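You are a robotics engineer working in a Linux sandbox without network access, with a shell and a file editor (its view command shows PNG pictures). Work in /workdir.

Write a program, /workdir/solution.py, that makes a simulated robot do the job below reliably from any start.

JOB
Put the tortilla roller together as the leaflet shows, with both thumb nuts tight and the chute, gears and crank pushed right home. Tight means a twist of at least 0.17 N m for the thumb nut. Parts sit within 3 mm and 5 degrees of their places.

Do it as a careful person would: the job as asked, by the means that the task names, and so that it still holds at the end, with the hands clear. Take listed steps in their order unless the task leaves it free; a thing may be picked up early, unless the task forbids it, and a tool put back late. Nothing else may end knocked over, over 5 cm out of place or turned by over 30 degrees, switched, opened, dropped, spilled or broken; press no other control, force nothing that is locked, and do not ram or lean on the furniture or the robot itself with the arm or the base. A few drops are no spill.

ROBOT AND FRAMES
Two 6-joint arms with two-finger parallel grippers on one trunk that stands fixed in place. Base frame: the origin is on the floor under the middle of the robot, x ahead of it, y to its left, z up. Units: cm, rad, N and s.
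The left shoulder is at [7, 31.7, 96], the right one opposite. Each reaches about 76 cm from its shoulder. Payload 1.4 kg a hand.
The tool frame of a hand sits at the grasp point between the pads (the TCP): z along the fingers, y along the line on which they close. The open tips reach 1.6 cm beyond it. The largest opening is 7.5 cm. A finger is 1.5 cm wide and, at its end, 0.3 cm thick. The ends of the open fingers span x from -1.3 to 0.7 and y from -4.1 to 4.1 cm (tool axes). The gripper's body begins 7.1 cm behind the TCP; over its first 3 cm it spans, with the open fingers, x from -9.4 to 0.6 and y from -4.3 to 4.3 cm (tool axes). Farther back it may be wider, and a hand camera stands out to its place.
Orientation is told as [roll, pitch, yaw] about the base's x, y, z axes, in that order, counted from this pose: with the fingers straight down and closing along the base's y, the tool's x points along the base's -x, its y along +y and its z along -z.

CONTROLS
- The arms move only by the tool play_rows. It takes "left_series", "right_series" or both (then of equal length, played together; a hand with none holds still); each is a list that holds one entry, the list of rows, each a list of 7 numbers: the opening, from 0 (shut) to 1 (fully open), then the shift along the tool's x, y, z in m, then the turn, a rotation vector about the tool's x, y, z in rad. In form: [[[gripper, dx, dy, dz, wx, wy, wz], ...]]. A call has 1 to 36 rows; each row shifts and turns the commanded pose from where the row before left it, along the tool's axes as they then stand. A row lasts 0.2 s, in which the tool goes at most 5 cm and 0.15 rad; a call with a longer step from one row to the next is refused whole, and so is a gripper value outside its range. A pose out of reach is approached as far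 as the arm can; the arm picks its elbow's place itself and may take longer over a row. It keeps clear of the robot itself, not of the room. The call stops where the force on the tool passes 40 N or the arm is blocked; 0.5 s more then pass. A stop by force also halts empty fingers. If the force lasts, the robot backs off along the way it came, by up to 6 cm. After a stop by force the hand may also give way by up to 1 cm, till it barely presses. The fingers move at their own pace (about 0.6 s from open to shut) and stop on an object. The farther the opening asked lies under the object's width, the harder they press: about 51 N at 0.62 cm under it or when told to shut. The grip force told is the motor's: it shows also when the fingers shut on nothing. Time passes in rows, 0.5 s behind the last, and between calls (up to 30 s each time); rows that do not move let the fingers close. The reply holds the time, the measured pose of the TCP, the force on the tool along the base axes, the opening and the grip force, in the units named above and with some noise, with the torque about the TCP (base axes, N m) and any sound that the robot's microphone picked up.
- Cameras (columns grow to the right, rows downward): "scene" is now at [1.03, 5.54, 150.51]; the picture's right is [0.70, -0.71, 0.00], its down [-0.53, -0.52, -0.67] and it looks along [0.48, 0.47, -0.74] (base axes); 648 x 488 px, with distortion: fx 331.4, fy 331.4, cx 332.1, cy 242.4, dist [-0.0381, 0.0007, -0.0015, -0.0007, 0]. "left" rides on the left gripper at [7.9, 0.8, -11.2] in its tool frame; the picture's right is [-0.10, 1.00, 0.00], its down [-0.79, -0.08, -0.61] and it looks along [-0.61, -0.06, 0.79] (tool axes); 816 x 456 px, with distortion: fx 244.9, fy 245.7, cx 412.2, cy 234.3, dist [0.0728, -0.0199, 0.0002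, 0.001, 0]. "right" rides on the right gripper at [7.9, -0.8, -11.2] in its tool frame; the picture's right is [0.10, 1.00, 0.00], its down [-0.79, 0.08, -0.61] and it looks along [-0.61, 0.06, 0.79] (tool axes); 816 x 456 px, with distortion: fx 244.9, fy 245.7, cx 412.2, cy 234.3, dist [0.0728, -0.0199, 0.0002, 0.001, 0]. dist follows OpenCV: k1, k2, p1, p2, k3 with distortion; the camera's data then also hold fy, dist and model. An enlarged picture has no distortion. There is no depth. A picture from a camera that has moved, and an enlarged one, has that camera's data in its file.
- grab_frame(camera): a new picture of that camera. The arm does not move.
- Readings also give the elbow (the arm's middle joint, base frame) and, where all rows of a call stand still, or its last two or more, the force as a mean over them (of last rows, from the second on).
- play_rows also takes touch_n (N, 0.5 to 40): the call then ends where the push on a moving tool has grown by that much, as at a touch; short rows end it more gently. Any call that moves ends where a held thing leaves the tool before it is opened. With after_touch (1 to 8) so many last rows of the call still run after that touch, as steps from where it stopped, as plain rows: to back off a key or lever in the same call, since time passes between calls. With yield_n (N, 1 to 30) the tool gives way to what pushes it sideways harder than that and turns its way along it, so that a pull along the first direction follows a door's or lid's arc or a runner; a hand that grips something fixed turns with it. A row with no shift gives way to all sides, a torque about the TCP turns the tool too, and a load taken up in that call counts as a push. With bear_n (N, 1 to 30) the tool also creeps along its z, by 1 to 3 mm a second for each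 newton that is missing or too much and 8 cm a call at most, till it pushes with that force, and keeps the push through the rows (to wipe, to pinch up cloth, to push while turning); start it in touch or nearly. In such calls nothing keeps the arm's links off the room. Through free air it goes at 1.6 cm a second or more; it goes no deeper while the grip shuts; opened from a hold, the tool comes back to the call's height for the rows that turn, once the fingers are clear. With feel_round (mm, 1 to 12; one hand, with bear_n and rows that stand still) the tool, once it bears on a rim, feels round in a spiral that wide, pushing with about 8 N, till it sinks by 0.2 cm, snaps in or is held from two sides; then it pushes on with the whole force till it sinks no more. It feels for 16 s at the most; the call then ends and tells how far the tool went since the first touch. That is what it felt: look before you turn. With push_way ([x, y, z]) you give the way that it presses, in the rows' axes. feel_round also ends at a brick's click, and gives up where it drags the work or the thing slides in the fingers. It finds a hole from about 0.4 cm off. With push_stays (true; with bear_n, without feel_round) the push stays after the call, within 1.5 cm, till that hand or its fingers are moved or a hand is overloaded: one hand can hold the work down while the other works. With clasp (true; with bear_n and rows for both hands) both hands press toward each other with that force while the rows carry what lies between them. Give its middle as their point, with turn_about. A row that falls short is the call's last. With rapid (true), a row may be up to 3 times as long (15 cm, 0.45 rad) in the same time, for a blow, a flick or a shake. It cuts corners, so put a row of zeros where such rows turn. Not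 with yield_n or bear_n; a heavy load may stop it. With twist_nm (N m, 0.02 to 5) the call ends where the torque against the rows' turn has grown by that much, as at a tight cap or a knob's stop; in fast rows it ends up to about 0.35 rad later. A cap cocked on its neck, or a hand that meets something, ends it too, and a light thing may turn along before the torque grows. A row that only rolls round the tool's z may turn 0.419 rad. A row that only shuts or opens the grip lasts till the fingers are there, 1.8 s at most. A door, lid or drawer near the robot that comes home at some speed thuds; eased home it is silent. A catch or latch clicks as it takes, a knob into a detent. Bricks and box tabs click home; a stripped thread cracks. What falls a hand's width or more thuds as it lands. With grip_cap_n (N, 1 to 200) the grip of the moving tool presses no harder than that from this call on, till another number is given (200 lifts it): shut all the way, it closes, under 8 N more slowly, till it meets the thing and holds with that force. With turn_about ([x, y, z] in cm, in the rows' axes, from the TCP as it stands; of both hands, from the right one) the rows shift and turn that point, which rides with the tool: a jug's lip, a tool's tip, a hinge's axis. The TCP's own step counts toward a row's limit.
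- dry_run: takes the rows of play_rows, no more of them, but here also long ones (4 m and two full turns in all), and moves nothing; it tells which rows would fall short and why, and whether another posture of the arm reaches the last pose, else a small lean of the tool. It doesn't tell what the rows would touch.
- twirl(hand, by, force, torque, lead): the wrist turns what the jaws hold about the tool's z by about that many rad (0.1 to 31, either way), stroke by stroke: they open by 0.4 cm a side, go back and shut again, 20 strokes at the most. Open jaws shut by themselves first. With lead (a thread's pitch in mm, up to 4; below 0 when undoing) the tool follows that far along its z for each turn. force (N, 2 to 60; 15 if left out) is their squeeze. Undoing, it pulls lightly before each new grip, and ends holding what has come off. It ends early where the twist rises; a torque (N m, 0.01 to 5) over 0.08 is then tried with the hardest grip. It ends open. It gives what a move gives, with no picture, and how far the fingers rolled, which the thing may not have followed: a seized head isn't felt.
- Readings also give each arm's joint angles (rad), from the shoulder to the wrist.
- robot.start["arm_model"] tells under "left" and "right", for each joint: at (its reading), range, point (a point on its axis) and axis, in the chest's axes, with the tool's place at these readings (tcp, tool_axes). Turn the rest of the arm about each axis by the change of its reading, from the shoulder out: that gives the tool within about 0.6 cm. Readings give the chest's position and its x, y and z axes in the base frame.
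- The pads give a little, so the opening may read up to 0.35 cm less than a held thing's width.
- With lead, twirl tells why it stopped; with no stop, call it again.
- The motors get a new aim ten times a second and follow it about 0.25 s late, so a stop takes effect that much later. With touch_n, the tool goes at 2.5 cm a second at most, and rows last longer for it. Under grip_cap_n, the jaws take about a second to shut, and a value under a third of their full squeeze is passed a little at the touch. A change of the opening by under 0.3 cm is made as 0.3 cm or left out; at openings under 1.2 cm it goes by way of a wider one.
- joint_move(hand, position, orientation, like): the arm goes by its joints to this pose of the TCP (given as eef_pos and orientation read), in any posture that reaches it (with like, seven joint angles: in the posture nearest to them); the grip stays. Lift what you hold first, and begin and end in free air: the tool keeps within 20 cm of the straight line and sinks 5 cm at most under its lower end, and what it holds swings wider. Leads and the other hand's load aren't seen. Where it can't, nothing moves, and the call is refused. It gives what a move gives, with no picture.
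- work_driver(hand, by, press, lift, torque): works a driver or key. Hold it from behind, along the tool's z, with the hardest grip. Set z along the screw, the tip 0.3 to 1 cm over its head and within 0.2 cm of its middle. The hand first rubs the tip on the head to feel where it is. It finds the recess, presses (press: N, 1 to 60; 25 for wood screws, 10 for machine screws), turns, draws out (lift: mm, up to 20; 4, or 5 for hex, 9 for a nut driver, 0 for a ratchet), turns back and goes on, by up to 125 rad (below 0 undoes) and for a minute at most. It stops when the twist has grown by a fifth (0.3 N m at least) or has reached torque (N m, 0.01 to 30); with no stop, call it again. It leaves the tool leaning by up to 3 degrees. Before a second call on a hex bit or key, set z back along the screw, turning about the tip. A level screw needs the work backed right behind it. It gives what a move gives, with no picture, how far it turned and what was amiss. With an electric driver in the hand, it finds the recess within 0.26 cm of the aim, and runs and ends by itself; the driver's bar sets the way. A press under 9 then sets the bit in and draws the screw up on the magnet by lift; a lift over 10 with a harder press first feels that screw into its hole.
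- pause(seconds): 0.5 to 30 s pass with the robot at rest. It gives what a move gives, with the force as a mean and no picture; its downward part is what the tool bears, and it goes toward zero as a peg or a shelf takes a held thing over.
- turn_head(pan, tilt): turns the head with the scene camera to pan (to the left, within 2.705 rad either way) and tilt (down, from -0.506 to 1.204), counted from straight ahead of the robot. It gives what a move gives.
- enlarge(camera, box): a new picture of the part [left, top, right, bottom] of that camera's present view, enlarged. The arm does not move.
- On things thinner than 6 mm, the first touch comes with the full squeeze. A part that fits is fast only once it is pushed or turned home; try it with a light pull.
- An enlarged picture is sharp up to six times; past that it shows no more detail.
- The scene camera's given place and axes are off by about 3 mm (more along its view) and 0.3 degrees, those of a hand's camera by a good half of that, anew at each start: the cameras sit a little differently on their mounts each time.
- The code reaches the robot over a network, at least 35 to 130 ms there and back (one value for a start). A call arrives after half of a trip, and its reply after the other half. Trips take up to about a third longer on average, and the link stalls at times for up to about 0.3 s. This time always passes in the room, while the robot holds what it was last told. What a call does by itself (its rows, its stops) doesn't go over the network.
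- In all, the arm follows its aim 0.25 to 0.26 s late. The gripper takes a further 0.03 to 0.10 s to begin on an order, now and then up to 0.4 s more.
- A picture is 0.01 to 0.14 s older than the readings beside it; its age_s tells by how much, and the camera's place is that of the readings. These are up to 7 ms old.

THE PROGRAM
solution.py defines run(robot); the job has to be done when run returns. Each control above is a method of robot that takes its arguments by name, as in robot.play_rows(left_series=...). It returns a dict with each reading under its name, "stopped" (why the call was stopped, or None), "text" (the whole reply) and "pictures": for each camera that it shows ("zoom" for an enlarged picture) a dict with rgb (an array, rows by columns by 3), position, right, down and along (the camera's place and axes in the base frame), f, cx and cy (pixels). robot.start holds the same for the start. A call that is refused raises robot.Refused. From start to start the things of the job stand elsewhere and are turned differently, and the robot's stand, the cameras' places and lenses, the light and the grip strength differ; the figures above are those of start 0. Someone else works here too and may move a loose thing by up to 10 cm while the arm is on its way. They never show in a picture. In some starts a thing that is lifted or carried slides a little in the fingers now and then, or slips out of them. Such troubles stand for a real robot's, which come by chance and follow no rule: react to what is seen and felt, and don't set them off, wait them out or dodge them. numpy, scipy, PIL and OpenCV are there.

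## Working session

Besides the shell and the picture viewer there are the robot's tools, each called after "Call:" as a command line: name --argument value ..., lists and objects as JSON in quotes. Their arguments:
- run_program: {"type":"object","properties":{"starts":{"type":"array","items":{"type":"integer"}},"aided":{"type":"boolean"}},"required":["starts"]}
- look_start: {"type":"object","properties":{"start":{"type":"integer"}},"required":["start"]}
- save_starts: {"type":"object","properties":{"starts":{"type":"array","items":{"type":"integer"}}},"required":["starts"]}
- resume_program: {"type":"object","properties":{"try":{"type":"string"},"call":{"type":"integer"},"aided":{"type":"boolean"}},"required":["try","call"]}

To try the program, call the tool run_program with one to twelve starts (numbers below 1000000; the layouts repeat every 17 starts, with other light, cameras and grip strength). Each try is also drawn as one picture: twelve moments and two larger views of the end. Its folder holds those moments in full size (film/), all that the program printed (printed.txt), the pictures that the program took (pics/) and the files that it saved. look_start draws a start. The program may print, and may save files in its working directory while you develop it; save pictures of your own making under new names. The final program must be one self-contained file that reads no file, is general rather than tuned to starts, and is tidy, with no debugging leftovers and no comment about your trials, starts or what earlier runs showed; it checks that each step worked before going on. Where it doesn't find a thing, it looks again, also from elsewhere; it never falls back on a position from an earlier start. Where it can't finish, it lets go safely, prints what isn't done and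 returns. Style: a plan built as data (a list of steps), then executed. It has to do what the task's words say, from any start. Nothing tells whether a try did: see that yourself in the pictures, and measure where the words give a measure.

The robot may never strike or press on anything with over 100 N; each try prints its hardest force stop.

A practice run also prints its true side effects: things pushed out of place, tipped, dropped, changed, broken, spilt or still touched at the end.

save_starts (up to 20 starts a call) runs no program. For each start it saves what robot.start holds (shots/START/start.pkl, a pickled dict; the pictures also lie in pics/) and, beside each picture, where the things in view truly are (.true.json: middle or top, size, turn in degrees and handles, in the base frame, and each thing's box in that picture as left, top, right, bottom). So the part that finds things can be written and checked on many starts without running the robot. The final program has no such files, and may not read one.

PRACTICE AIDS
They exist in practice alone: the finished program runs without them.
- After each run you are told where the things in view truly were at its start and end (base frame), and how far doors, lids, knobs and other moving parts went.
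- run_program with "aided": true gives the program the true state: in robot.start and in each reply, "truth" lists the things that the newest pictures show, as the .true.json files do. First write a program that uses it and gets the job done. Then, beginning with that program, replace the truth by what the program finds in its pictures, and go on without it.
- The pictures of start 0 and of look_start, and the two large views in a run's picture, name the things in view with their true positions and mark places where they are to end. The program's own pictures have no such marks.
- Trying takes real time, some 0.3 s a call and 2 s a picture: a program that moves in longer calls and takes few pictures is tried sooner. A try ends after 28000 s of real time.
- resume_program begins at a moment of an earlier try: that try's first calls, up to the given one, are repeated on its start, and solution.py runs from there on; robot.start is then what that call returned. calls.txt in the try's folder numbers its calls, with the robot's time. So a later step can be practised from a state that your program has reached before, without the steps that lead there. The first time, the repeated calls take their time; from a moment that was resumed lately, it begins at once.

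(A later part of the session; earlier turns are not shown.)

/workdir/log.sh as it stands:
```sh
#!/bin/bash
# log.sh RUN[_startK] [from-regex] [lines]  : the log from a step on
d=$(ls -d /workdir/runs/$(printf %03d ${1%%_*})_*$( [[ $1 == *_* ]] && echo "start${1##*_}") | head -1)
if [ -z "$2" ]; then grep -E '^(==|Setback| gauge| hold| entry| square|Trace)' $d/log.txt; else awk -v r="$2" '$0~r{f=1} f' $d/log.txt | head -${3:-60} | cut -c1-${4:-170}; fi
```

```bash
cd /workdir; cat src/g_plan.py
```

```text
# ---------------------------------------------------------------- choosing an arm and a hold

HOVER, REACH_IN, LET_GO = 4.0, 1.2, 0.7
DETOUR = 7
DOWNWARD = np.diag([-1.0, 1, -1])
RESTING_SPOTS = [(x, y) for x in range(-40, 41, 2) for y in range(-21, 8, 2)]
OFF_THE_TABLE = [box((-60, -60, 0), (60, -24.6, 12)), box((47, -60, 0), (90, 60, 12))]


class Entry:
    """A way to put a part in or down: its poses from where it hovers to where it is let go, and its price.
    A way to put it down also tells the pose in which it comes to rest."""

    def __init__(self, poses, cost=0.0, rest=None):
        self.poses, self.cost, self.rest = np.array(poses), cost, rest


# An arm's grip on a part, told for the turn `same` that leaves the part as it is, and the side (tool axes) from which
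# the hand comes. A hold that is too skewed to carry the part comes with the poses through which to drag it.
Hold = collections.namedtuple('Hold', 'cost arm same grip width side drag', defaults=[-Z, None])


def strain(arm, tools):
    """Joint angles for tool poses (moments last), and a price that rises near the joints' limits."""
    angles = angles_for(arm.side, tools)
    slack = arm.slack(angles).min(-1)
    return angles, np.where((slack > 0.05) & (tools[..., -1, 2, 2] < 0.1), 0.12 / np.maximum(slack, 0.05), np.inf)


def squeeze(gaps):
    return np.where(gaps > 0.04, 0.25 / (np.maximum(gaps, 0) + 0.12), np.inf)


def approach(tools, sides=-Z):
    stages = np.stack([tools, tools, tools, shift(z=1.5) @ tools], -3)
    stages[..., :3, 3] += np.array([0, 1.5, HOVER, 0])[:, None] * (tools[..., :3, :3] @ sides[..., None])[..., None, :, 0]
    return stages


def pick_gaps(room, arm, part, pose, angles, widths, margin=0.35):
    """How closely the hand passes all things on these approaches to the part at this pose."""
    floor = box((-15, -15, -2), (15, 15, 0), shift(*pose[:2, 3], moved(pose, part.kind.skin)[:, 2].min()))
    obstacles = room.obstacles(None, [part], placed(part.kind.solids, pose) + [floor])
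    return clearance(arm, angles[:, :3], widths[:, None] + REACH_IN, obstacles, margin=margin).min(1) if len(angles) else np.zeros(0)


def squirming(kind, tools, widths):
    """The price of pinching a roller's drum askew, from which it rolls out of the fingers."""
    return 30 * tools[..., 2, 1] ** 2 * (widths > 3) * (kind in ROLLERS)


def pick_costs(room, arm, part, pose, roughly=False):
    """The price of each of the kind's grips (columns) on the part at this pose, for each of its like turns (rows)."""
    kind = part.kind
    tools = (pose @ kind.alike)[:, None] @ kind.grips
    angles, costs = strain(arm, tools[:, :, None] if roughly else approach(tools))
    if not roughly:
        reached = np.isfinite(costs)
        costs[reached] += squeeze(pick_gaps(room, arm, part, pose, angles[reached], np.broadcast_to(kind.widths, costs.shape)[reached]))
    return costs + kind.costs + squirming(kind, tools, kind.widths)


def entry_costs(room, arm, part, entry, turns, grips_, widths, roughly=False, grace=0.0):
    """The price of the entry for each grip (columns), with the part turned in each of these ways (rows)."""
    tools = np.moveaxis((entry.poses[:, None] @ turns)[:, :, None] @ grips_, 0, 2)
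    leaving = tools[:, :, -1:] @ np.array([shift(z=z) for z in (0, -1.5, -3)])
    angles, costs = strain(arm, np.concatenate([tools, leaving], 2))
    openings = np.broadcast_to(widths[:, None] + LET_GO * (np.arange(angles.shape[2]) >= len(entry.poses)), angles.shape[:3])
    if np.isfinite(costs).any() and not roughly:
        obstacles = room.obstacles(None, [part])
        for moments, weight in ((slice(-3, -2), 1), (slice(None), 0.5)):
            left = np.isfinite(costs)
            if left.any():
                costs[left] += weight * squeeze(clearance(arm, angles[left][:, moments], openings[left][:, moments], obstacles).min(1) + grace)
    return costs + entry.cost


class Planner:
    """Finds the cheapest way to bring a part to one of its entries: at once, or by way of a free place on the table."""

    def __init__(self, room, part, entries=(), keep_free=()):
        self.room, self.part, self.kind, self.entries, self.keep_free = room, part, part.kind, entries, keep_free
        self.endings = {}

    def ending(self, arm):
        """What the cheapest entry costs with each grip."""
        if arm not in self.endings:
            kind, costs = self.kind, np.full(len(self.kind.grips), np.inf)
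            for entry in self.entries:
                costs = np.minimum(costs, entry_costs(self.room, arm, self.part, entry, kind.alike, kind.grips, kind.widths).min(0))
            self.endings[arm] = costs
        return self.endings[arm]

    def onward(self, pose, roughly):
        """What it costs to bring the part in from this pose; failing that, to lift and turn it; failing that, to drag it on."""
        goals = np.array([entry.poses[-1] for entry in self.entries] or [pose])[:, None] @ self.kind.alike
        further = 2 * DETOUR + 2 * np.linalg.norm((goals - pose)[..., :3, :3], axis=(2, 3)).min()
        lifted = min((pick_costs(self.room, arm, self.part, pose, roughly) + np.minimum(self.ending(arm), further)).min()
                     for arm in self.room.hands)
        return min(lifted, 5 * DETOUR + 0.5 * min(norm(pose[:2, 3] - (6, 30 * arm.side)) for arm in self.room.hands))

    def gaps(self, poses, flattened_to=np.inf, every=2):
        """How far the part stays from the table's edges and from all that stands on it, at these poses."""
        points = self.kind.skin[::every] @ np.swapaxes(poses[..., :3, :3], -1, -2) + poses[..., None, :3, 3]
        points[..., 2] = TABLE + np.clip(points[..., 2] - TABLE, 0.9, flattened_to)
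        more = [*self.keep_free, *placed(OFF_THE_TABLE, self.room.frame)]
        return self.room.obstacles(None, [self.part], more).distance(points, 2.0).min(-1)

    def stances(self):
        """Ways to set the part down: as it is let go, as it then rests, and the price. Parts that can roll cost more,
        and a toppled bar is let go at a lean from which it falls upright."""
        kind, rests, toppled = self.kind, self.kind.rests, bool(self.part.pose[2, 2] < 0.7)
        level_ = {GEAR: [(rests[-1], 0)] + [(rests[0] @ spin, 4) for spin in spins(X, 28)[:6:2]],
                  CRANK: [(rest, 0) for rest in rests[:2]],
                  NUT: [(rests[0], 0)] + [(rests[-1], 3)] * toppled}.get(kind, [(rests[0], 0)])
        leans = [(Y, 21), (Y, 26), (X, 55), (X, 70)] if kind is BAR and toppled else []
        return ([(rest, rest, price) for rest, price in level_]
                + [(kind.grounded(turn(axis, angle * DEG)), shift(y=-4 * axis[0]) @ rests[0], 0.05 * angle) for axis, angle in leans])

    def resting_places(self, stances):
        """Entries that set the part down somewhere free; it costs more to cover a thing."""
        places = np.array([self.room.frame @ shift(*spot) @ M for spot in RESTING_SPOTS for M in spins(Z, 12)])
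        poses, rests, prices = zip(*((places @ pose, places @ rest, np.full(len(places), price)) for pose, rest, price in stances))
        poses, rests, prices = map(np.concatenate, (poses, rests, prices))
        some = np.random.default_rng(0).permutation(len(poses))[:12000]
        some = some[self.gaps(poses[some], every=len(self.kind.skin) // 25 + 1) > 0.7][:1200]
        poses, rests, prices = poses[some], rests[some], prices[some]
        gaps = np.minimum(np.minimum(self.gaps(poses), self.gaps(rests)), self.gaps(shift(z=4) @ poses))
        prices = prices + 2 / np.maximum(gaps, 0.1) - 1 + 3 * (self.gaps(poses, 0.9) < 0)
        return [Entry([shift(z=3) @ poses[k], poses[k]], prices[k], rests[k]) for k in np.flatnonzero(gaps > 0.7)[:700]]

    def drags(self):
        """Entries that move the part a little way, barely lifted."""
        pose, lift, steps = self.part.pose, shift(z=0.4), np.arange(-12, 13, 2)
        drop = TABLE - moved(pose, self.kind.skin)[:, 2].min()
        ends = np.array([shift(x, y, drop) @ turn(Z, yaw * DEG, self.part.centre) @ pose for x in steps for y in steps for yaw in range(-30, 31, 15)])
        ends = ends[self.gaps(ends) > 0.7]
        ways = np.array([[lift @ between(pose, shift(z=max(-drop, 0)) @ end, share) for share in np.linspace(0, 1, 7)] + [end] for end in ends])
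        ways = ways[self.gaps(ways[:, :-1]).min(1) > min(0.5, self.gaps(lift @ pose) - 0.1)] if len(ways) else ways
        return [Entry(way, 0.1 * norm(gap(pose, way[-1]) * [1, 1, 1, 10, 10, 10]), way[-1]) for way in ways]

    def best_detour(self, arm, entries, turns, grips_, widths, costs):
        """The cheapest of these entries for grips with these prices, counting what follows: (price, entry, turn, grip)."""
        rough = [(entry_costs(self.room, arm, self.part, entry, turns, grips_, widths, True) + costs).min() for entry in entries]
        rough = [price + self.onward(entry.rest, True) if np.isfinite(price) else price for price, entry in zip(rough, entries)]
        best = (np.inf, None, None, None)
        for k in np.argsort(rough)[:400]:
            if rough[k] + 2.5 >= best[0]:
                break
            prices = entry_costs(self.room, arm, self.part, entries[k], turns, grips_, widths) + costs
            if np.isfinite(prices.min()) and (price := prices.min() + self.onward(entries[k].rest, False)) < best[0]:
                best = (price, entries[k], *np.unravel_index(prices.argmin(), prices.shape))
        return best

    def dislike(self, tools, near):
        """A price for tool poses that are turned otherwise than `near`, or are like holds that have failed."""
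        prices = 0 if near is None else 8 * np.linalg.norm((tools - near)[..., :3, :3], axis=(-2, -1))
        return prices + sum(4 * np.exp(-np.linalg.norm((tools - poor) * [1.5, 1.5, 1.5, 0.3], axis=(-2, -1))) for poor in self.room.poor_holds)

    def skewed_grips(self, arm, near, margin):
        """Searches round the usual grips for pinches that fit where those don't: their tool poses, widths, sides and prices."""
        kind, chance, tip = self.kind, np.random.default_rng(0), 1.1
        seeds = ((self.part.pose @ kind.alike)[:, None] @ kind.grips).reshape(-1, 4, 4)
        which, skews = chance.integers(len(seeds), size=30000), chance.normal(size=(30000, 4)) * (0.35, 0.35, 0.35, 0.6)
        for spread in (0.2, 0.15, 0.1, 0.1, 0.05, 0.05, 0.03, 0.02, 0.02, 0.01):
            usual, tools = seeds[which], seeds[which]
            tools[:, :3, :3] = Rotation.from_rotvec(skews[:, :3]).as_matrix() @ usual[:, :3, :3]
            tools[:, :3, 3] += tip * (usual - tools)[:, :3, 2]
            skew = np.arccos(np.clip((usual[:, :3, 1] * tools[:, :3, 1]).sum(1), 0.5, 1))
            widths = (kind.widths[which % len(kind.grips)] + tip * np.sin(skew)) / np.cos(skew)
            sides = np.outer(np.sin(skews[:, 3]), X) - np.outer(np.cos(skews[:, 3]), Z)
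            angles, prices = strain(arm, approach(tools, sides))
            prices += skews[:, 3] ** 2 + 4 * skew ** 2 + 12 * (tools - usual)[:, 2, 1] ** 2 + squirming(kind, tools, widths) + self.dislike(tools, near)
            prices[(skew > 0.85) | (widths + REACH_IN > WIDEST)] = np.inf
            reached = np.isfinite(prices)
            gaps = pick_gaps(self.room, arm, self.part, self.part.pose, angles[reached], widths[reached], margin)
            prices[reached] += np.where(gaps > 0.04, 2 * squeeze(gaps), 100 - 20 * gaps)
            order = np.argsort(prices)
            best = order[np.sort(np.unique(which[order], return_index=True)[1])][:40]
            skews = (skews[best, None] + chance.normal(size=(len(best), 60, 4)) * spread * (np.arange(60) > 0)[:, None]).reshape(-1, 4)
            which = np.repeat(which[best], 60)
        best = best[prices[best] < 100]
        return tools[best], widths[best], sides[best], prices[best]

    def hold(self, arms, near=None):
        """The cheapest hold on the lying part, or None; with `near`, one that is turned much like this tool pose."""
        kind, pose, picks, holds = self.kind, self.part.pose, {}, []
        if self.entries and not any(np.isfinite(self.ending(arm)).any() for arm in self.room.hands):
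            raise Trouble(f'no hand can put the {kind.name} in its place')
        for arm in arms:
            picks[arm] = pick_costs(self.room, arm, self.part, pose) + self.dislike((pose @ kind.alike)[:, None] @ kind.grips, near)
            costs = picks[arm] + self.ending(arm)
            same, which = np.unravel_index(costs.argmin(), costs.shape)
            holds.append(Hold(costs.min(), arm, kind.alike[same], kind.grips[which], kind.widths[which]))
        for arm, costs in picks.items():
            if costs.min() + DETOUR + 4 < min(hold.cost for hold in holds):
                some = np.argsort(costs, axis=None)[:min(np.isfinite(costs).sum(), 60)]
                same, which = np.unravel_index(some, costs.shape)
                price, _, _, k = self.best_detour(arm, self.resting_places(self.stances()), kind.alike,
                                                  kind.alike[same] @ kind.grips[which], kind.widths[which], costs.flat[some])
                if k is not None:
                    holds.append(Hold(price + DETOUR, arm, kind.alike[same[k]], kind.grips[which[k]], kind.widths[which[k]]))
        for margin in (0.35, 0, -0.3):
            for arm in arms if np.isinf(min(hold.cost for hold in holds)) else ():
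                tools, widths, sides, costs = self.skewed_grips(arm, near, margin)
                if len(tools):
                    grips_ = inverse(pose) @ tools
                    price, entry, _, k = self.best_detour(arm, self.drags(), np.eye(4)[None], grips_, widths, costs)
                    holds.append(Hold(price + DETOUR, arm, np.eye(4), grips_[k], widths[k], sides[k], entry.poses) if entry else
                                 Hold(costs[0] + 20 * DETOUR, arm, np.eye(4), grips_[0], widths[0], sides[0]))
        return min((hold for hold in holds if np.isfinite(hold.cost)), key=lambda hold: hold.cost, default=None)

    def entry(self, carry, rest_first=False):
        """The cheapest entry for the part as it truly lies in the hand; failing all, one that sets it down as it hangs."""
        grip, width, turns = inverse(carry.held)[None], np.array([carry.width]), self.kind.alike
        price, entry, same = np.inf, None, None
        if not rest_first:
            prices = np.array([entry_costs(self.room, carry.arm, self.part, one, turns, grip, width, grace=0.1)[:, 0] for one in self.entries])
            k, same = np.unravel_index(prices.argmin(), prices.shape)
            price, entry = prices.min(), self.entries[k]
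        hanging = [(self.kind.grounded(rigid(carry.pose[:3, :3], np.zeros(3))), self.kind.rests[0], 0)]
        for stances, dear in ((self.stances(), DETOUR + 4), (hanging, np.inf)):
            if price >= dear:
                detour = self.best_detour(carry.arm, self.resting_places(stances), turns, grip, width, 0)
                if detour[0] + DETOUR < price:
                    price, entry, same = detour[:3]
        if np.isinf(price):
            raise Trouble(f'the {self.kind.name} can be brought nowhere with this grip')
        return Entry(entry.poses @ turns[same], entry.cost, None if entry.rest is None else entry.rest @ turns[same])


def viewpoints(room, arm, target, distances, gap_wanted):
    """Joint angles from which the hand's camera sees the target just past the fingers, and where the camera then is."""
    bearing = np.arctan2(target[1] - 30 * arm.side, target[0] - 6)
    turns = np.array([(bearing + swing, -lean, roll) for swing in np.arange(-3, 4) * 0.4 for lean in np.arange(0, 1.5, 0.2)
                      for roll in np.arange(-4, 5) * 0.4])
    axes = Rotation.from_euler('ZYZ', turns).as_matrix() @ DOWNWARD
    tools = np.tile(np.eye(4), (len(distances), len(axes), 1, 1))
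    tools[..., :3, :3] = axes
    for k, distance in enumerate(distances):
        tools[k, :, :3, 3] = target - axes @ (arm.mount[:3, 3] + distance * np.array([-0.33, 0, 0.944]))
    angles = angles_for(arm.side, tools.reshape(-1, 4, 4))
    angles = angles[arm.slack(angles) > 0.15]
    angles = angles[clearance(arm, angles, WIDEST, room.obstacles(arm), far=gap_wanted + 1) > gap_wanted] if len(angles) else angles
    return angles, (links(arm.side, angles)[-1] @ arm.mount)[:, :3, 3]
```

Call:
run_program --starts '[17,18,20,21,22,23,25,26,27]'

```text
start 17: the program ran to its end; ended at 1333 s after 774 calls; force stops 0; side effects: none; picture: runs/049_start17/film.png
truly, at the start (base frame, cm): tortilla chute middle [56.9, 28.0, 76.9], turned -2.0 degrees; plain roller middle [34.5, 63.0, 76.0], turned -49.0 degrees; forming roller middle [15.4, 55.9, 76.8], turned -50.0 degrees; bearing bar middle [42.0, 15.5, 75.0], turned 128.0 degrees; bearing bar middle [36.5, 24.8, 75.0], turned -122.0 degrees; roller gear middle [4.3, 59.4, 76.8], turned -58.0 degrees; roller gear middle [10.9, 49.5, 76.8], turned -111.0 degrees; roller crank middle [48.9, 10.8, 75.1], turned -66.0 degrees; dough hopper middle [74.9, 17.6, 77.9], turned -40.0 degrees; thumb nut middle [32.4, 48.1, 74.8], turned 31.0 degrees; thumb nut middle [25.5, 29.7, 74.8], turned -120.0 degrees; drying board middle [15.1, 55.9, 74.7], turned -50.0 degrees
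truly, at the end (base frame, cm): tortilla chute middle [42.6, 40.0, 78.1], turned -45.0 degrees; plain roller middle [44.8, 42.3, 83.5], turned -45.0 degrees; forming roller middle [42.2, 39.0, 83.5], turned -45.0 degrees; bearing bar middle [49.1, 35.1, 85.2], turned 135.0 degrees; bearing bar middle [38.0, 46.1, 85.2], turned -41.0 degrees; roller gear middle [35.4, 45.9, 83.4], turned 135.0 degrees; roller gear middle [38.2, 49.0, 83.4], turned -43.0 degrees; roller crank middle [51.0, 31.0, 86.6], turned -44.0 degrees; dough hopper middle [43.4, 40.8, 87.1], turned -45.0 degrees; thumb nut middle [38.0, 46.2, 87.0], turned 165.0 degrees; thumb nut middle [49.0, 35.1, 87.0], turned -164.0 degrees; drying board middle [15.2, 55.9, 74.7], turned -50.0 degrees
Setback at "set the chute on the base": the hand met something on its way to the chute.
Setback at "start a thumb nut on the left stud": the hand met something on its way to the nut.
Setback at "start a thumb nut on the left stud": the hand met something on its way to the nut.
== end (call 772, t=1332, real 1879)
undone 0

start 18: the program ran to its end; ended at 955 s after 607 calls; force stops 0; side effects: none; picture: runs/049_start18/film.png
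truly, at the start (base frame, cm): tortilla chute middle [59.4, -10.7, 76.9], turned -92.0 degrees; plain roller middle [64.6, 35.9, 76.8], turned -87.0 degrees; forming roller middle [57.4, 35.1, 76.8], turned -87.0 degrees; bearing bar middle [69.0, 6.9, 75.0], turned -161.0 degrees; bearing bar middle [36.7, 12.9, 75.0], turned -118.0 degrees; roller gear middle [47.0, 42.5, 76.8], turned -55.0 degrees; roller gear middle [36.5, 26.2, 76.0], turned -37.0 degrees; roller crank middle [38.6, -25.3, 75.1], turned -92.0 degrees; dough hopper middle [54.3, -29.0, 77.9], turned -119.0 degrees; thumb nut middle [37.8, 6.0, 74.8], turned -88.0 degrees; thumb nut middle [41.1, -8.3, 74.8], turned 109.0 degrees; drying board middle [57.2, 35.3, 74.7], turned -87.0 degrees
truly, at the end (base frame, cm): tortilla chute middle [53.4, 7.9, 78.1], turned -90.0 degrees; plain roller middle [56.6, 8.3, 83.5], turned -90.0 degrees; forming roller middle [52.4, 7.8, 83.5], turned -90.0 degrees; bearing bar middle [54.5, 0.2, 85.2], turned -88.0 degrees; bearing bar middle [54.5, 15.8, 85.2], turned -92.0 degrees; roller gear middle [52.4, 17.6, 83.4], turned 90.0 degrees; roller gear middle [56.6, 17.4, 83.4], turned 89.0 degrees; roller crank middle [55.5, -4.0, 84.4], turned -89.0 degrees; dough hopper middle [54.5, 7.8, 87.1], turned -89.0 degrees; thumb nut middle [54.5, 15.8, 87.0], turned -139.0 degrees; thumb nut middle [54.5, 0.2, 87.0], turned 113.0 degrees
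== end (call 605, t=955, real 1391)
undone 0

start 20: the program ran to its end; ended at 1859 s after 988 calls; force stops 0; side effects: none; picture: runs/049_start20/film.png
truly, at the start (base frame, cm): tortilla chute middle [56.3, -21.6, 76.9], turned -89.0 degrees; plain roller middle [52.9, 30.1, 76.8], turned -83.0 degrees; forming roller middle [45.8, 28.7, 76.8], turned -83.0 degrees; bearing bar middle [40.6, 8.6, 75.0], turned -54.0 degrees; bearing bar middle [40.0, -21.2, 75.0], turned -73.0 degrees; roller gear middle [30.3, 35.6, 74.8], turned 23.0 degrees; roller gear middle [39.4, 22.6, 76.8], turned 160.0 degrees; roller crank middle [41.5, -35.9, 75.1], turned -75.0 degrees; dough hopper middle [73.1, -33.2, 77.9], turned 78.0 degrees; thumb nut middle [37.2, 1.0, 74.8], turned -127.0 degrees; thumb nut middle [39.3, -3.6, 74.8], turned 91.0 degrees; drying board middle [45.6, 28.8, 74.7], turned -83.0 degrees
truly, at the end (base frame, cm): tortilla chute middle [53.4, -1.8, 78.1], turned -90.0 degrees; plain roller middle [56.6, -1.7, 83.5], turned -90.0 degrees; forming roller middle [52.4, -2.3, 83.5], turned -90.0 degrees; bearing bar middle [54.5, 5.8, 85.2], turned -87.0 degrees; bearing bar middle [54.5, -9.9, 85.2], turned -88.0 degrees; roller gear middle [52.4, 7.4, 83.4], turned 91.0 degrees; roller gear middle [56.6, 7.5, 83.4], turned 93.0 degrees; roller crank middle [35.7, -41.7, 75.1], turned -90.0 degrees; dough hopper middle [73.1, -33.2, 77.9], turned 78.0 degrees; thumb nut middle [54.5, 5.8, 87.0], turned 179.0 degrees; thumb nut middle [54.5, -9.8, 87.0], turned 137.0 degrees; drying board middle [45.6, 28.8, 74.7], turned -83.0 degrees
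Setback at "put the crank on the forming roller": the crank does not go in.
Setback at "put the crank on the forming roller": the crank does not go in.
Setback at "put the crank on the forming roller": the crank does not go in.
== end (call 985, t=1856, real 2584)
undone 3

start 21: the program ran to its end; ended at 1073 s after 569 calls; force stops 0; side effects: none; picture: runs/049_start21/film.png
truly, at the start (base frame, cm): tortilla chute middle [57.0, -10.9, 76.9], turned -78.0 degrees; plain roller middle [60.1, 36.4, 76.8], turned -77.0 degrees; forming roller middle [53.2, 34.3, 76.8], turned -77.0 degrees; bearing bar middle [35.6, 17.8, 75.0], turned -171.0 degrees; bearing bar middle [37.9, -11.1, 75.0], turned 47.0 degrees; roller gear middle [44.2, 52.5, 76.1], turned -1.0 degrees; roller gear middle [45.5, 34.9, 76.8], turned 70.0 degrees; roller crank middle [40.3, -20.3, 75.1], turned -81.0 degrees; dough hopper middle [62.4, -29.6, 77.9], turned 179.0 degrees; thumb nut middle [37.2, 6.4, 74.8], turned -78.0 degrees; thumb nut middle [38.1, 2.0, 74.8], turned -18.0 degrees; drying board middle [52.9, 34.5, 74.7], turned -77.0 degrees
truly, at the end (base frame, cm): tortilla chute middle [53.4, 7.8, 78.1], turned -90.0 degrees; plain roller middle [56.6, 8.4, 83.5], turned -90.0 degrees; forming roller middle [52.4, 7.7, 83.5], turned -90.0 degrees; bearing bar middle [54.5, 15.8, 85.2], turned -91.0 degrees; bearing bar middle [54.5, 0.1, 85.2], turned 90.0 degrees; roller gear middle [52.4, 17.6, 83.4], turned 90.0 degrees; roller gear middle [56.6, 17.5, 83.4], turned 90.0 degrees; roller crank middle [52.9, -4.8, 79.9], turned -89.0 degrees; dough hopper middle [62.4, -29.6, 77.9], turned 179.0 degrees; thumb nut middle [54.5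, 15.8, 87.0], turned -37.0 degrees; thumb nut middle [54.5, 0.2, 87.0], turned -66.0 degrees; drying board middle [53.0, 34.5, 74.7], turned -77.0 degrees
Setback at "put the crank on the forming roller": the crank is not where it was.
Setback at "put the crank on the forming roller": the crank is not in its place.
Setback at "put the crank on the forming roller": no crank is to be seen.
== end (call 567, t=1072, real 1551)
undone 3

start 22: the program ran to its end; ended at 1413 s after 858 calls; force stops 4, the hardest at 42 N; side effects: none; picture: runs/049_start22/film.png
truly, at the start (base frame, cm): tortilla chute middle [55.2, -9.3, 76.9], turned -94.0 degrees; plain roller middle [66.0, 24.9, 76.0], turned -129.0 degrees; forming roller middle [51.2, 35.3, 76.8], turned -90.0 degrees; bearing bar middle [35.1, 3.1, 75.0], turned -5.0 degrees; bearing bar middle [41.8, 15.0, 75.1], turned -89.0 degrees; roller gear middle [43.8, 39.0, 76.8], turned -90.0 degrees; roller gear middle [43.4, 34.8, 76.8], turned 19.0 degrees; roller crank middle [37.7, -11.2, 75.1], turned -60.0 degrees; dough hopper middle [56.7, -30.6, 77.9], turned 86.0 degrees; thumb nut middle [36.9, 28.2, 74.8], turned 66.0 degrees; thumb nut middle [49.5, 20.2, 74.8], turned 58.0 degrees; drying board middle [51.0, 35.5, 74.7], turned -90.0 degrees
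truly, at the end (base frame, cm): tortilla chute middle [53.4, 7.9, 78.1], turned -90.0 degrees; plain roller middle [56.6, 8.3, 83.5], turned -90.0 degrees; forming roller middle [52.4, 7.8, 83.5], turned -90.0 degrees; bearing bar middle [54.5, 15.9, 85.2], turned 88.0 degrees; bearing bar middle [54.5, 0.1, 85.2], turned -89.0 degrees; roller gear middle [56.6, 17.5, 83.4], turned -90.0 degrees; roller gear middle [45.8, 34.3, 76.0], turned 1.0 degrees; roller crank middle [37.7, -11.2, 75.1], turned -60.0 degrees; dough hopper middle [56.7, -30.6, 77.9], turned 86.0 degrees; thumb nut middle [54.5, 0.2, 87.0], turned -57.0 degrees; thumb nut middle [54.5, 15.8, 87.0], turned 68.0 degrees; drying board middle [52.1, 35.1, 74.7], turned -89.0 degrees
Setback at "lay the plain roller in the rear slots": the plain roller has slipped.
Setback at "put a bearing bar on the left wall": the bar is not where it was.
Setback at "put a gear on the plain roller": the gear is not held well.
Setback at "put a gear on the forming roller": the gear is not where it was.
Setback at "put a gear on the forming roller": the gear is not where it was.
Setback at "put a gear on the forming roller": the gear is not where it was.
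== end (call 855, t=1402, real 2099)
undone 5

start 23: the program ran to its end; ended at 1122 s after 662 calls; force stops 0; side effects: none; picture: runs/049_start23/film.png
truly, at the start (base frame, cm): tortilla chute middle [57.4, -18.9, 76.9], turned 64.0 degrees; plain roller middle [66.6, 30.7, 76.8], turned -87.0 degrees; forming roller middle [59.4, 29.8, 76.8], turned -87.0 degrees; bearing bar middle [36.7, -9.7, 75.0], turned -93.0 degrees; bearing bar middle [38.0, 20.9, 75.0], turned 53.0 degrees; roller gear middle [51.8, 33.1, 76.8], turned -87.0 degrees; roller gear middle [52.2, 26.2, 76.8], turned -87.0 degrees; roller crank middle [38.8, -19.1, 75.1], turned -97.0 degrees; dough hopper middle [41.9, -37.2, 77.9], turned -180.0 degrees; thumb nut middle [37.0, 2.7, 74.8], turned 35.0 degrees; thumb nut middle [36.0, -5.2, 74.8], turned -46.0 degrees; drying board middle [59.2, 30.0, 74.7], turned -87.0 degrees
truly, at the end (base frame, cm): tortilla chute middle [53.5, 2.8, 78.1], turned -90.0 degrees; plain roller middle [56.6, 3.3, 83.5], turned -90.0 degrees; forming roller middle [52.4, 2.8, 83.5], turned -90.0 degrees; bearing bar middle [54.5, -4.7, 85.2], turned -90.0 degrees; bearing bar middle [54.5, 10.8, 85.2], turned 90.0 degrees; roller gear middle [52.4, 12.6, 83.4], turned 90.0 degrees; roller gear middle [56.6, 12.5, 83.4], turned -90.0 degrees; roller crank middle [55.5, -8.9, 84.4], turned -89.0 degrees; dough hopper middle [54.5, 2.8, 87.1], turned -90.0 degrees; thumb nut middle [54.5, 10.8, 87.0], turned -17.0 degrees; thumb nut middle [54.5, -4.8, 87.0], turned -174.0 degrees
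== end (call 660, t=1121, real 1593)
undone 0

start 25: the program ran to its end; ended at 1085 s after 631 calls; force stops 5, the hardest at 55 N; side effects: none; picture: runs/049_start25/film.png
truly, at the start (base frame, cm): tortilla chute middle [59.6, -10.2, 76.9], turned 124.0 degrees; plain roller middle [71.1, 27.2, 76.0], turned 83.0 degrees; forming roller middle [51.5, 32.5, 76.8], turned -79.0 degrees; bearing bar middle [33.3, 6.2, 75.0], turned 153.0 degrees; bearing bar middle [43.1, -0.7, 75.0], turned 45.0 degrees; roller gear middle [43.6, 34.7, 76.8], turned -79.0 degrees; roller gear middle [45.8, 22.3, 76.8], turned 105.0 degrees; roller crank middle [42.3, -9.4, 75.1], turned -84.0 degrees; dough hopper middle [58.2, -30.5, 77.9], turned -136.0 degrees; thumb nut middle [34.9, 13.5, 74.8], turned 149.0 degrees; thumb nut middle [40.9, 6.8, 74.8], turned -167.0 degrees; drying board middle [51.3, 32.6, 74.7], turned -79.0 degrees
truly, at the end (base frame, cm): tortilla chute middle [53.5, 7.8, 78.1], turned -90.0 degrees; plain roller middle [56.6, 8.2, 83.5], turned -90.0 degrees; forming roller middle [52.4, 7.7, 83.5], turned -90.0 degrees; bearing bar middle [54.5, 15.8, 85.2], turned -90.0 degrees; bearing bar middle [54.5, 0.2, 85.2], turned 91.0 degrees; roller gear middle [52.4, 17.6, 83.4], turned 90.0 degrees; roller gear middle [56.6, 17.5, 83.4], turned 90.0 degrees; roller crank middle [55.5, -4.0, 84.4], turned -90.0 degrees; dough hopper middle [54.5, 8.1, 87.1], turned -90.0 degrees; thumb nut middle [54.5, 15.8, 87.0], turned 58.0 degrees; thumb nut middle [54.5, 0.2, 87.0], turned 172.0 degrees; drying board middle [51.3, 32.6, 74.7], turned -79.0 degrees
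== end (call 629, t=1084, real 1576)
undone 0

start 26: the program ran to its end; ended at 2011 s after 994 calls; force stops 0; side effects: none; picture: runs/049_start26/film.png
truly, at the start (base frame, cm): tortilla chute middle [62.7, -9.8, 76.9], turned -173.0 degrees; plain roller middle [56.3, 40.9, 76.8], turned -89.0 degrees; forming roller middle [49.6, 34.6, 76.8], turned -88.0 degrees; bearing bar middle [37.8, 2.6, 75.0], turned 57.0 degrees; bearing bar middle [36.1, -23.7, 75.0], turned -48.0 degrees; roller gear middle [34.9, 45.1, 76.0], turned 76.0 degrees; roller gear middle [42.3, 31.1, 76.8], turned -88.0 degrees; roller crank middle [37.2, -14.0, 75.1], turned -74.0 degrees; dough hopper middle [61.6, -28.9, 77.9], turned 106.0 degrees; thumb nut middle [39.0, 19.8, 74.8], turned 134.0 degrees; thumb nut middle [40.7, 12.3, 74.8], turned 152.0 degrees; drying board middle [49.4, 34.8, 74.7], turned -88.0 degrees
truly, at the end (base frame, cm): tortilla chute middle [53.4, 7.8, 78.1], turned -90.0 degrees; plain roller middle [56.6, 8.2, 83.5], turned -90.0 degrees; forming roller middle [52.4, 7.7, 83.5], turned -90.0 degrees; bearing bar middle [54.5, 15.8, 85.2], turned 90.0 degrees; bearing bar middle [54.5, 0.1, 85.2], turned 90.0 degrees; roller gear middle [52.4, 17.5, 83.4], turned -90.0 degrees; roller gear middle [56.6, 17.5, 83.4], turned 90.0 degrees; roller crank middle [35.9, -31.8, 75.1], turned -90.0 degrees; dough hopper middle [61.6, -28.9, 77.9], turned 106.0 degrees; thumb nut middle [54.5, 15.8, 87.0], turned 39.0 degrees; thumb nut middle [54.5, 0.2, 87.0], turned 97.0 degrees; drying board middle [49.5, 34.8, 74.7], turned -88.0 degrees
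Setback at "clear the way for the chute": the bar is not where it was.
Setback at "put the crank on the forming roller": the crank does not go in.
Setback at "put the crank on the forming roller": the crank does not go in.
Traceback (most recent call last):
RuntimeError: time cap
== put the crank on the forming roller AFTER SETBACK (call 886, t=1757, real 2438)
undone 3

start 27: the program ran to its end; ended at 1136 s after 631 calls; force stops 0; side effects: none; picture: runs/049_start27/film.png
truly, at the start (base frame, cm): tortilla chute middle [57.5, -11.4, 76.9], turned -79.0 degrees; plain roller middle [69.9, 33.0, 76.0], turned -102.0 degrees; forming roller middle [44.8, 36.7, 76.8], turned -80.0 degrees; bearing bar middle [32.3, -1.8, 75.0], turned 171.0 degrees; bearing bar middle [38.1, -3.6, 75.0], turned 170.0 degrees; roller gear middle [37.1, 36.8, 76.8], turned -90.0 degrees; roller gear middle [38.0, 32.2, 76.8], turned -80.0 degrees; roller crank middle [40.8, -20.4, 75.1], turned -61.0 degrees; dough hopper middle [57.9, -28.5, 77.9], turned 87.0 degrees; thumb nut middle [36.5, 14.5, 74.8], turned 12.0 degrees; thumb nut middle [37.5, 4.4, 74.8], turned 103.0 degrees; drying board middle [44.5, 36.8, 74.7], turned -80.0 degrees
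truly, at the end (base frame, cm): tortilla chute middle [53.4, 7.9, 78.1], turned -89.0 degrees; plain roller middle [56.6, 8.2, 83.5], turned -90.0 degrees; forming roller middle [52.4, 7.9, 83.5], turned -90.0 degrees; bearing bar middle [54.5, 0.2, 85.2], turned -90.0 degrees; bearing bar middle [54.5, 15.7, 85.2], turned -93.0 degrees; roller gear middle [52.4, 17.6, 83.4], turned 90.0 degrees; roller gear middle [56.6, 17.4, 83.4], turned -91.0 degrees; roller crank middle [55.5, -4.0, 84.4], turned -90.0 degrees; dough hopper middle [54.6, 7.9, 87.1], turned 90.0 degrees; thumb nut middle [54.5, 15.8, 87.0], turned -60.0 degrees; thumb nut middle [54.5, 0.2, 87.0], turned 59.0 degrees; drying board middle [44.5, 36.8, 74.7], turned -80.0 degrees
Setback at "lay the plain roller in the rear slots": the plain roller is not held well.
Setback at "start a thumb nut on the right stud": the nut is not where it was.
== end (call 629, t=1135, real 1667)
undone 0
```

```bash
cd /workdir; ./log.sh 49_20 'put the crank' 150 150 | grep -v 'fit#\|NOTE\|^  grip'
```

```text
== put the crank on the forming roller (call 467, t=812, real 1188)
 square 8.9
 hold crank right cost=27.5 w=1.0 p=[ 31.6 -14.8   1.9] z=[ 0.  0. -1.] y=[-0.97 -0.25 -0.  ]
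 hold crank right cost=27.7 w=1.0 p=[ 31.9 -15.    1.9] z=[ 0.    0.01 -1.  ] y=[-0.97 -0.26 -0.01]
 entry final=False cost=0.7 p=[ 37.4 -20.1   1.7] z=[ 0.01 -0.   -1.  ] y=[-1.    0.   -0.01]
  let go [ 36.68 -22.37   1.29] [89.8  0.1 -0.1]
 square 8.8
 hold crank right cost=27.5 w=1.0 p=[ 37.4 -20.1   1.8] z=[-0. -0. -1.] y=[-1.  0.  0.]
 hold crank right cost=27.8 w=1.0 p=[ 37.5 -20.2   2.1] z=[ 0.    0.01 -1.  ] y=[-1.    0.01 -0.  ]
 entry final=False cost=0.7 p=[ 37.4 -20.    1.8] z=[-0.  0. -1.] y=[-1. -0.  0.]
  let go [ 36.7  -22.35   1.26] [90.   0.1  0.2]
 square 8.9
 hold crank right cost=27.5 w=1.0 p=[ 37.4 -20.1   1.8] z=[-0. -0. -1.] y=[-1.  0.  0.]
 hold crank right cost=27.7 w=1.0 p=[ 37.4 -20.2   2. ] z=[ 0.    0.01 -1.  ] y=[-1. -0. -0.]
 entry final=False cost=0.7 p=[ 37.4 -20.1   1.8] z=[ 0.  0. -1.] y=[-1.   -0.01 -0.  ]
  let go [ 36.83 -22.29   1.3 ] [90.   0.3  0.2]
 square 8.9
 hold crank right cost=27.5 w=1.0 p=[ 37.4 -20.1   1.8] z=[-0. -0. -1.] y=[-1.  0.  0.]
 hold crank right cost=27.7 w=1.0 p=[ 37.5 -20.1   2. ] z=[ 0.    0.01 -1.  ] y=[-1.   -0.01 -0.  ]
 entry final=False cost=0.7 p=[ 37.4 -20.    1.8] z=[ 0.  0. -1.] y=[-1.  0. -0.]
  let go [ 36.73 -22.36   1.26] [90.  -0.1 -0.2]
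 square 8.9
 hold crank right cost=27.5 w=1.0 p=[ 37.4 -20.1   1.8] z=[-0. -0. -1.] y=[-1.  0.  0.]
 hold crank right cost=27.7 w=1.0 p=[ 37.4 -20.2   2.1] z=[ 0.    0.01 -1.  ] y=[-1.  0. -0.]
 entry final=False cost=0.7 p=[ 37.4 -20.1   1.8] z=[-0.  0. -1.] y=[-1.  0.  0.]
  let go [ 36.79 -22.37   1.31] [89.9 -0.2  0.4]
 square 8.8
 hold crank right cost=27.5 w=1.0 p=[ 37.4 -20.1   1.8] z=[-0. -0. -1.] y=[-1.  0.  0.]
 hold crank right cost=27.7 w=1.0 p=[ 37.4 -20.2   2.1] z=[ 0.    0.01 -1.  ] y=[-1. -0. -0.]
 entry final=False cost=0.7 p=[ 37.4 -20.    1.7] z=[ 0. -0. -1.] y=[-1.  0. -0.]
  let go [ 36.81 -22.44   1.36] [90.2  0.1  0. ]
 square 9.0
 hold crank right cost=27.5 w=1.0 p=[ 37.4 -20.1   1.8] z=[-0. -0. -1.] y=[-1.  0.  0.]
 hold crank right cost=27.7 w=1.0 p=[ 37.5 -20.3   2. ] z=[ 0.    0.01 -1.  ] y=[-1. -0. -0.]
 entry final=False cost=0.7 p=[ 37.4 -20.1   1.7] z=[ 0.  0. -1.] y=[-1.  0. -0.]
  let go [ 36.68 -22.39   1.35] [89.6 -0.1  0.1]
 square 9.0
 hold crank right cost=27.5 w=1.0 p=[ 37.4 -20.1   1.8] z=[-0. -0. -1.] y=[-1.  0.  0.]
 hold crank right cost=27.7 w=1.0 p=[ 37.4 -20.2   2. ] z=[ 0.01  0.01 -1.  ] y=[-1.    0.   -0.01]
 entry final=False cost=0.7 p=[ 37.4 -20.2   1.8] z=[ 0.  0. -1.] y=[-1. -0. -0.]
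  let go [ 36.75 -22.33   1.26] [90.  -0.2  0. ]
 square 8.9
 hold crank right cost=27.5 w=1.0 p=[ 37.4 -20.1   1.8] z=[-0. -0. -1.] y=[-1.  0.  0.]
 hold crank right cost=27.8 w=1.0 p=[ 37.5 -20.1   2.1] z=[ 0.01  0.01 -1.  ] y=[-1.    0.   -0.01]
```

```bash
cd /workdir; for k in 17 18 20 21 23 25 26 27; do echo "--- $k"; ./log.sh 49_$k | awk '/put the crank/{f=1} f' | cut -c1-140 | head -14; done
```

```text
--- 17
== put the crank on the forming roller (call 700, t=1218, real 1764)
 square -8.6
 hold crank left cost=5.5 w=1.0 p=[ 22.5 -16.6   1.9] z=[ 0.01  0.   -1.  ] y=[-0.93  0.37 -0.01]
 hold crank left cost=5.6 w=1.0 p=[ 22.6 -16.6   1.7] z=[ 0.02  0.01 -1.  ] y=[-0.93  0.36 -0.02]
 entry final=True cost=3.0 p=[10.4 -2.5 12.8] z=[ 0.    0.99 -0.15] y=[-1.    0.   -0.02]
 gauge right square 0.91
== push the crank home (call 733, t=1270, real 1816)
 gauge right square 0.10
== set the hopper on the rods (call 742, t=1290, real 1834)
 hold hopper left cost=0.9 w=0.3 p=[38.3  1.   7. ] z=[ 0.85  0.29 -0.45] y=[-0.07  0.9   0.43]
 hold hopper left cost=1.0 w=0.3 p=[38.6  1.2  7.3] z=[ 0.85  0.29 -0.44] y=[-0.08  0.9   0.43]
 entry final=True cost=0.0 p=[-0.5 -4.9 16.2] z=[ 0.86  0.22 -0.46] y=[0.   0.9  0.43]
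 gauge rods 0.07
== end (call 772, t=1332, real 1879)
--- 18
== put the crank on the forming roller (call 489, t=828, real 1228)
 square -41.7
 hold crank right cost=5.2 w=2.1 p=[ 32.6 -19.2   1.7] z=[-0.64  0.03 -0.77] y=[-0.04 -1.   -0.  ]
 hold crank right cost=5.3 w=2.1 p=[ 32.8 -19.4   1.7] z=[-0.64  0.01 -0.77] y=[-0.03 -1.    0.01]
 entry final=True cost=1.7 p=[11.4 -2.6  9.9] z=[-0.65  0.57 -0.51] y=[ 0.01 -0.66 -0.75]
 gauge right square 0.13
== push the crank home (call 545, t=884, real 1306)
 gauge right square 0.07
== set the hopper on the rods (call 554, t=904, real 1326)
 hold hopper right cost=0.8 w=0.3 p=[35.2 -4.7  7. ] z=[-0.54  0.61 -0.58] y=[-0.43 -0.79 -0.43]
 hold hopper right cost=0.9 w=0.3 p=[35.3 -4.6  7. ] z=[-0.54  0.61 -0.58] y=[-0.43 -0.79 -0.43]
 entry final=True cost=0.0 p=[ 0.6 -4.9 16.3] z=[-0.76  0.28 -0.58] y=[ 0.   -0.9  -0.44]
 gauge rods 0.03
== end (call 605, t=955, real 1391)
--- 20
== put the crank on the forming roller (call 467, t=812, real 1188)
 square 8.9
 hold crank right cost=27.5 w=1.0 p=[ 31.6 -14.8   1.9] z=[ 0.  0. -1.] y=[-0.97 -0.25 -0.  ]
 hold crank right cost=27.7 w=1.0 p=[ 31.9 -15.    1.9] z=[ 0.    0.01 -1.  ] y=[-0.97 -0.26 -0.01]
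 entry final=False cost=0.7 p=[ 37.4 -20.1   1.7] z=[ 0.01 -0.   -1.  ] y=[-1.    0.   -0.01]
 square 8.8
 hold crank right cost=27.5 w=1.0 p=[ 37.4 -20.1   1.8] z=[-0. -0. -1.] y=[-1.  0.  0.]
 hold crank right cost=27.8 w=1.0 p=[ 37.5 -20.2   2.1] z=[ 0.    0.01 -1.  ] y=[-1.    0.01 -0.  ]
 entry final=False cost=0.7 p=[ 37.4 -20.    1.8] z=[-0.  0. -1.] y=[-1. -0.  0.]
 square 8.9
 hold crank right cost=27.5 w=1.0 p=[ 37.4 -20.1   1.8] z=[-0. -0. -1.] y=[-1.  0.  0.]
 hold crank right cost=27.7 w=1.0 p=[ 37.4 -20.2   2. ] z=[ 0.    0.01 -1.  ] y=[-1. -0. -0.]
 entry final=False cost=0.7 p=[ 37.4 -20.1   1.8] z=[ 0.  0. -1.] y=[-1.   -0.01 -0.  ]
 square 8.9
--- 21
== put the crank on the forming roller (call 453, t=847, real 1221)
 square -14.9
 hold crank right cost=5.1 w=1.0 p=[ 25.7 -14.7   1.9] z=[ 0.  0. -1.] y=[-0.99 -0.15 -0.  ]
Setback at "put the crank on the forming roller": the crank is not where it was.
== put the crank on the forming roller AFTER SETBACK (call 458, t=857, real 1234)
 square -14.9
 hold crank right cost=5.2 w=1.0 p=[21.7 -8.4  1.9] z=[ 0. -0. -1.] y=[-0.98 -0.18 -0.  ]
 hold crank right cost=5.3 w=1.0 p=[21.9 -8.6  1.9] z=[ 0.    0.01 -1.  ] y=[-0.98 -0.18 -0.01]
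 entry final=True cost=3.0 p=[10.3 -2.  12.9] z=[ 0.    0.97 -0.25] y=[-1.   -0.   -0.01]
Setback at "put the crank on the forming roller": the crank is not in its place.
== put the crank on the forming roller AFTER SETBACK (call 528, t=948, real 1366)
Setback at "put the crank on the forming roller": no crank is to be seen.
== end (call 567, t=1072, real 1551)
--- 23
== put the crank on the forming roller (call 593, t=1025, real 1476)
 square -31.5
 hold crank right cost=6.0 w=2.1 p=[ 22.7 -12.5   1.9] z=[-0.17  0.02 -0.99] y=[-0.12 -0.99 -0.  ]
 hold crank right cost=6.2 w=2.1 p=[ 22.9 -12.8   2. ] z=[-0.17  0.02 -0.99] y=[-0.12 -0.99  0.  ]
 entry final=True cost=1.9 p=[12.1  0.7 15.6] z=[-0.17  0.84 -0.51] y=[ 0.   -0.52 -0.85]
 gauge right square 0.24
== push the crank home (call 619, t=1063, real 1522)
 gauge right square -0.03
== set the hopper on the rods (call 629, t=1084, real 1546)
 hold hopper right cost=0.8 w=0.3 p=[ 35.4 -13.2   7.2] z=[ 0.38  0.5  -0.78] y=[-0.9   0.   -0.44]
 hold hopper right cost=1.0 w=0.3 p=[ 35.7 -13.3   7.4] z=[ 0.39  0.5  -0.78] y=[-0.9   0.   -0.45]
 entry final=True cost=0.0 p=[ 0.5 -4.8 16.4] z=[-0.5   0.38 -0.78] y=[ 0.01 -0.9  -0.44]
 gauge rods 0.04
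== end (call 660, t=1121, real 1593)
--- 25
== put the crank on the forming roller (call 560, t=993, real 1466)
 square -29.4
 hold crank right cost=5.0 w=2.1 p=[ 17.3 -15.6   1.6] z=[-0.76 -0.08 -0.65] y=[ 0.11 -0.99 -0.  ]
 hold crank right cost=7.1 w=2.1 p=[ 17.3 -15.6   1.7] z=[-0.64 -0.06 -0.77] y=[ 0.1  -0.99 -0.01]
 entry final=True cost=1.9 p=[11.5 -2.6  9.8] z=[-0.65  0.66 -0.38] y=[ 0.01 -0.49 -0.87]
 gauge right square 0.19
== push the crank home (call 587, t=1028, real 1510)
 gauge right square 0.04
== set the hopper on the rods (call 599, t=1050, real 1532)
 hold hopper right cost=0.8 w=0.3 p=[35.5 -0.1  7.1] z=[-0.21  0.7  -0.69] y=[-0.65 -0.62 -0.43]
 hold hopper right cost=1.0 w=0.3 p=[35.7 -0.1  7.1] z=[-0.2   0.69 -0.69] y=[-0.65 -0.62 -0.44]
 entry final=True cost=0.0 p=[ 0.5 -4.9 16.4] z=[-0.64  0.33 -0.69] y=[-0.   -0.9  -0.43]
 gauge rods 0.04
== end (call 629, t=1084, real 1576)
--- 26
== put the crank on the forming roller (call 557, t=985, real 1423)
 square 9.1
 hold crank right cost=27.5 w=1.0 p=[ 19.8 -19.2   1.9] z=[ 0.  0. -1.] y=[-0.96 -0.27 -0.  ]
 hold crank right cost=27.6 w=1.0 p=[ 20.  -19.3   2. ] z=[-0.    0.01 -1.  ] y=[-0.96 -0.27 -0.  ]
 entry final=False cost=0.7 p=[ 37.4 -20.2   1.9] z=[-0. -0. -1.] y=[-1. -0.  0.]
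 square 9.1
 hold crank right cost=27.5 w=1.0 p=[ 37.4 -20.1   1.8] z=[ 0. -0. -1.] y=[-1. -0.  0.]
 hold crank right cost=27.6 w=1.0 p=[ 37.5 -20.2   2. ] z=[ 0.    0.01 -1.  ] y=[-1.    0.01 -0.  ]
 entry final=False cost=0.7 p=[ 37.4 -20.1   1.8] z=[ 0.    0.01 -1.  ] y=[-1.  0. -0.]
 square 9.1
 hold crank right cost=27.5 w=1.0 p=[ 37.4 -20.1   1.8] z=[ 0. -0. -1.] y=[-1. -0.  0.]
 hold crank right cost=27.6 w=1.0 p=[ 37.3 -20.2   2. ] z=[-0.    0.01 -1.  ] y=[-1. -0.  0.]
 entry final=False cost=0.7 p=[ 37.4 -20.1   1.8] z=[-0. -0. -1.] y=[-1.  0.  0.]
 square 9.1
--- 27
== put the crank on the forming roller (call 546, t=1022, real 1511)
 square -22.9
 hold crank right cost=5.3 w=1.0 p=[ 26.3 -15.1   1.9] z=[-0.  0. -1.] y=[-0.87 -0.48 -0.  ]
 hold crank right cost=5.4 w=1.0 p=[ 26.4 -15.3   1.9] z=[-0.    0.01 -1.  ] y=[-0.87 -0.48 -0.  ]
 entry final=True cost=2.9 p=[10.3 -1.5 12.7] z=[ 0.    0.92 -0.38] y=[-1.  0. -0.]
 gauge right square 0.81
== push the crank home (call 592, t=1079, real 1595)
 gauge right square 0.00
== set the hopper on the rods (call 601, t=1099, real 1619)
 hold hopper right cost=1.1 w=0.3 p=[36.7 -1.5  7.3] z=[-0.32  0.42 -0.85] y=[-0.04 -0.9  -0.43]
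 hold hopper right cost=1.2 w=0.3 p=[36.8 -1.7  7.4] z=[-0.33  0.42 -0.85] y=[-0.04 -0.9  -0.43]
 entry final=True cost=0.0 p=[ 0.4 -4.9 16.5] z=[-0.34  0.41 -0.85] y=[-0.   -0.9  -0.43]
 gauge rods 0.06
== end (call 629, t=1135, real 1667)
```

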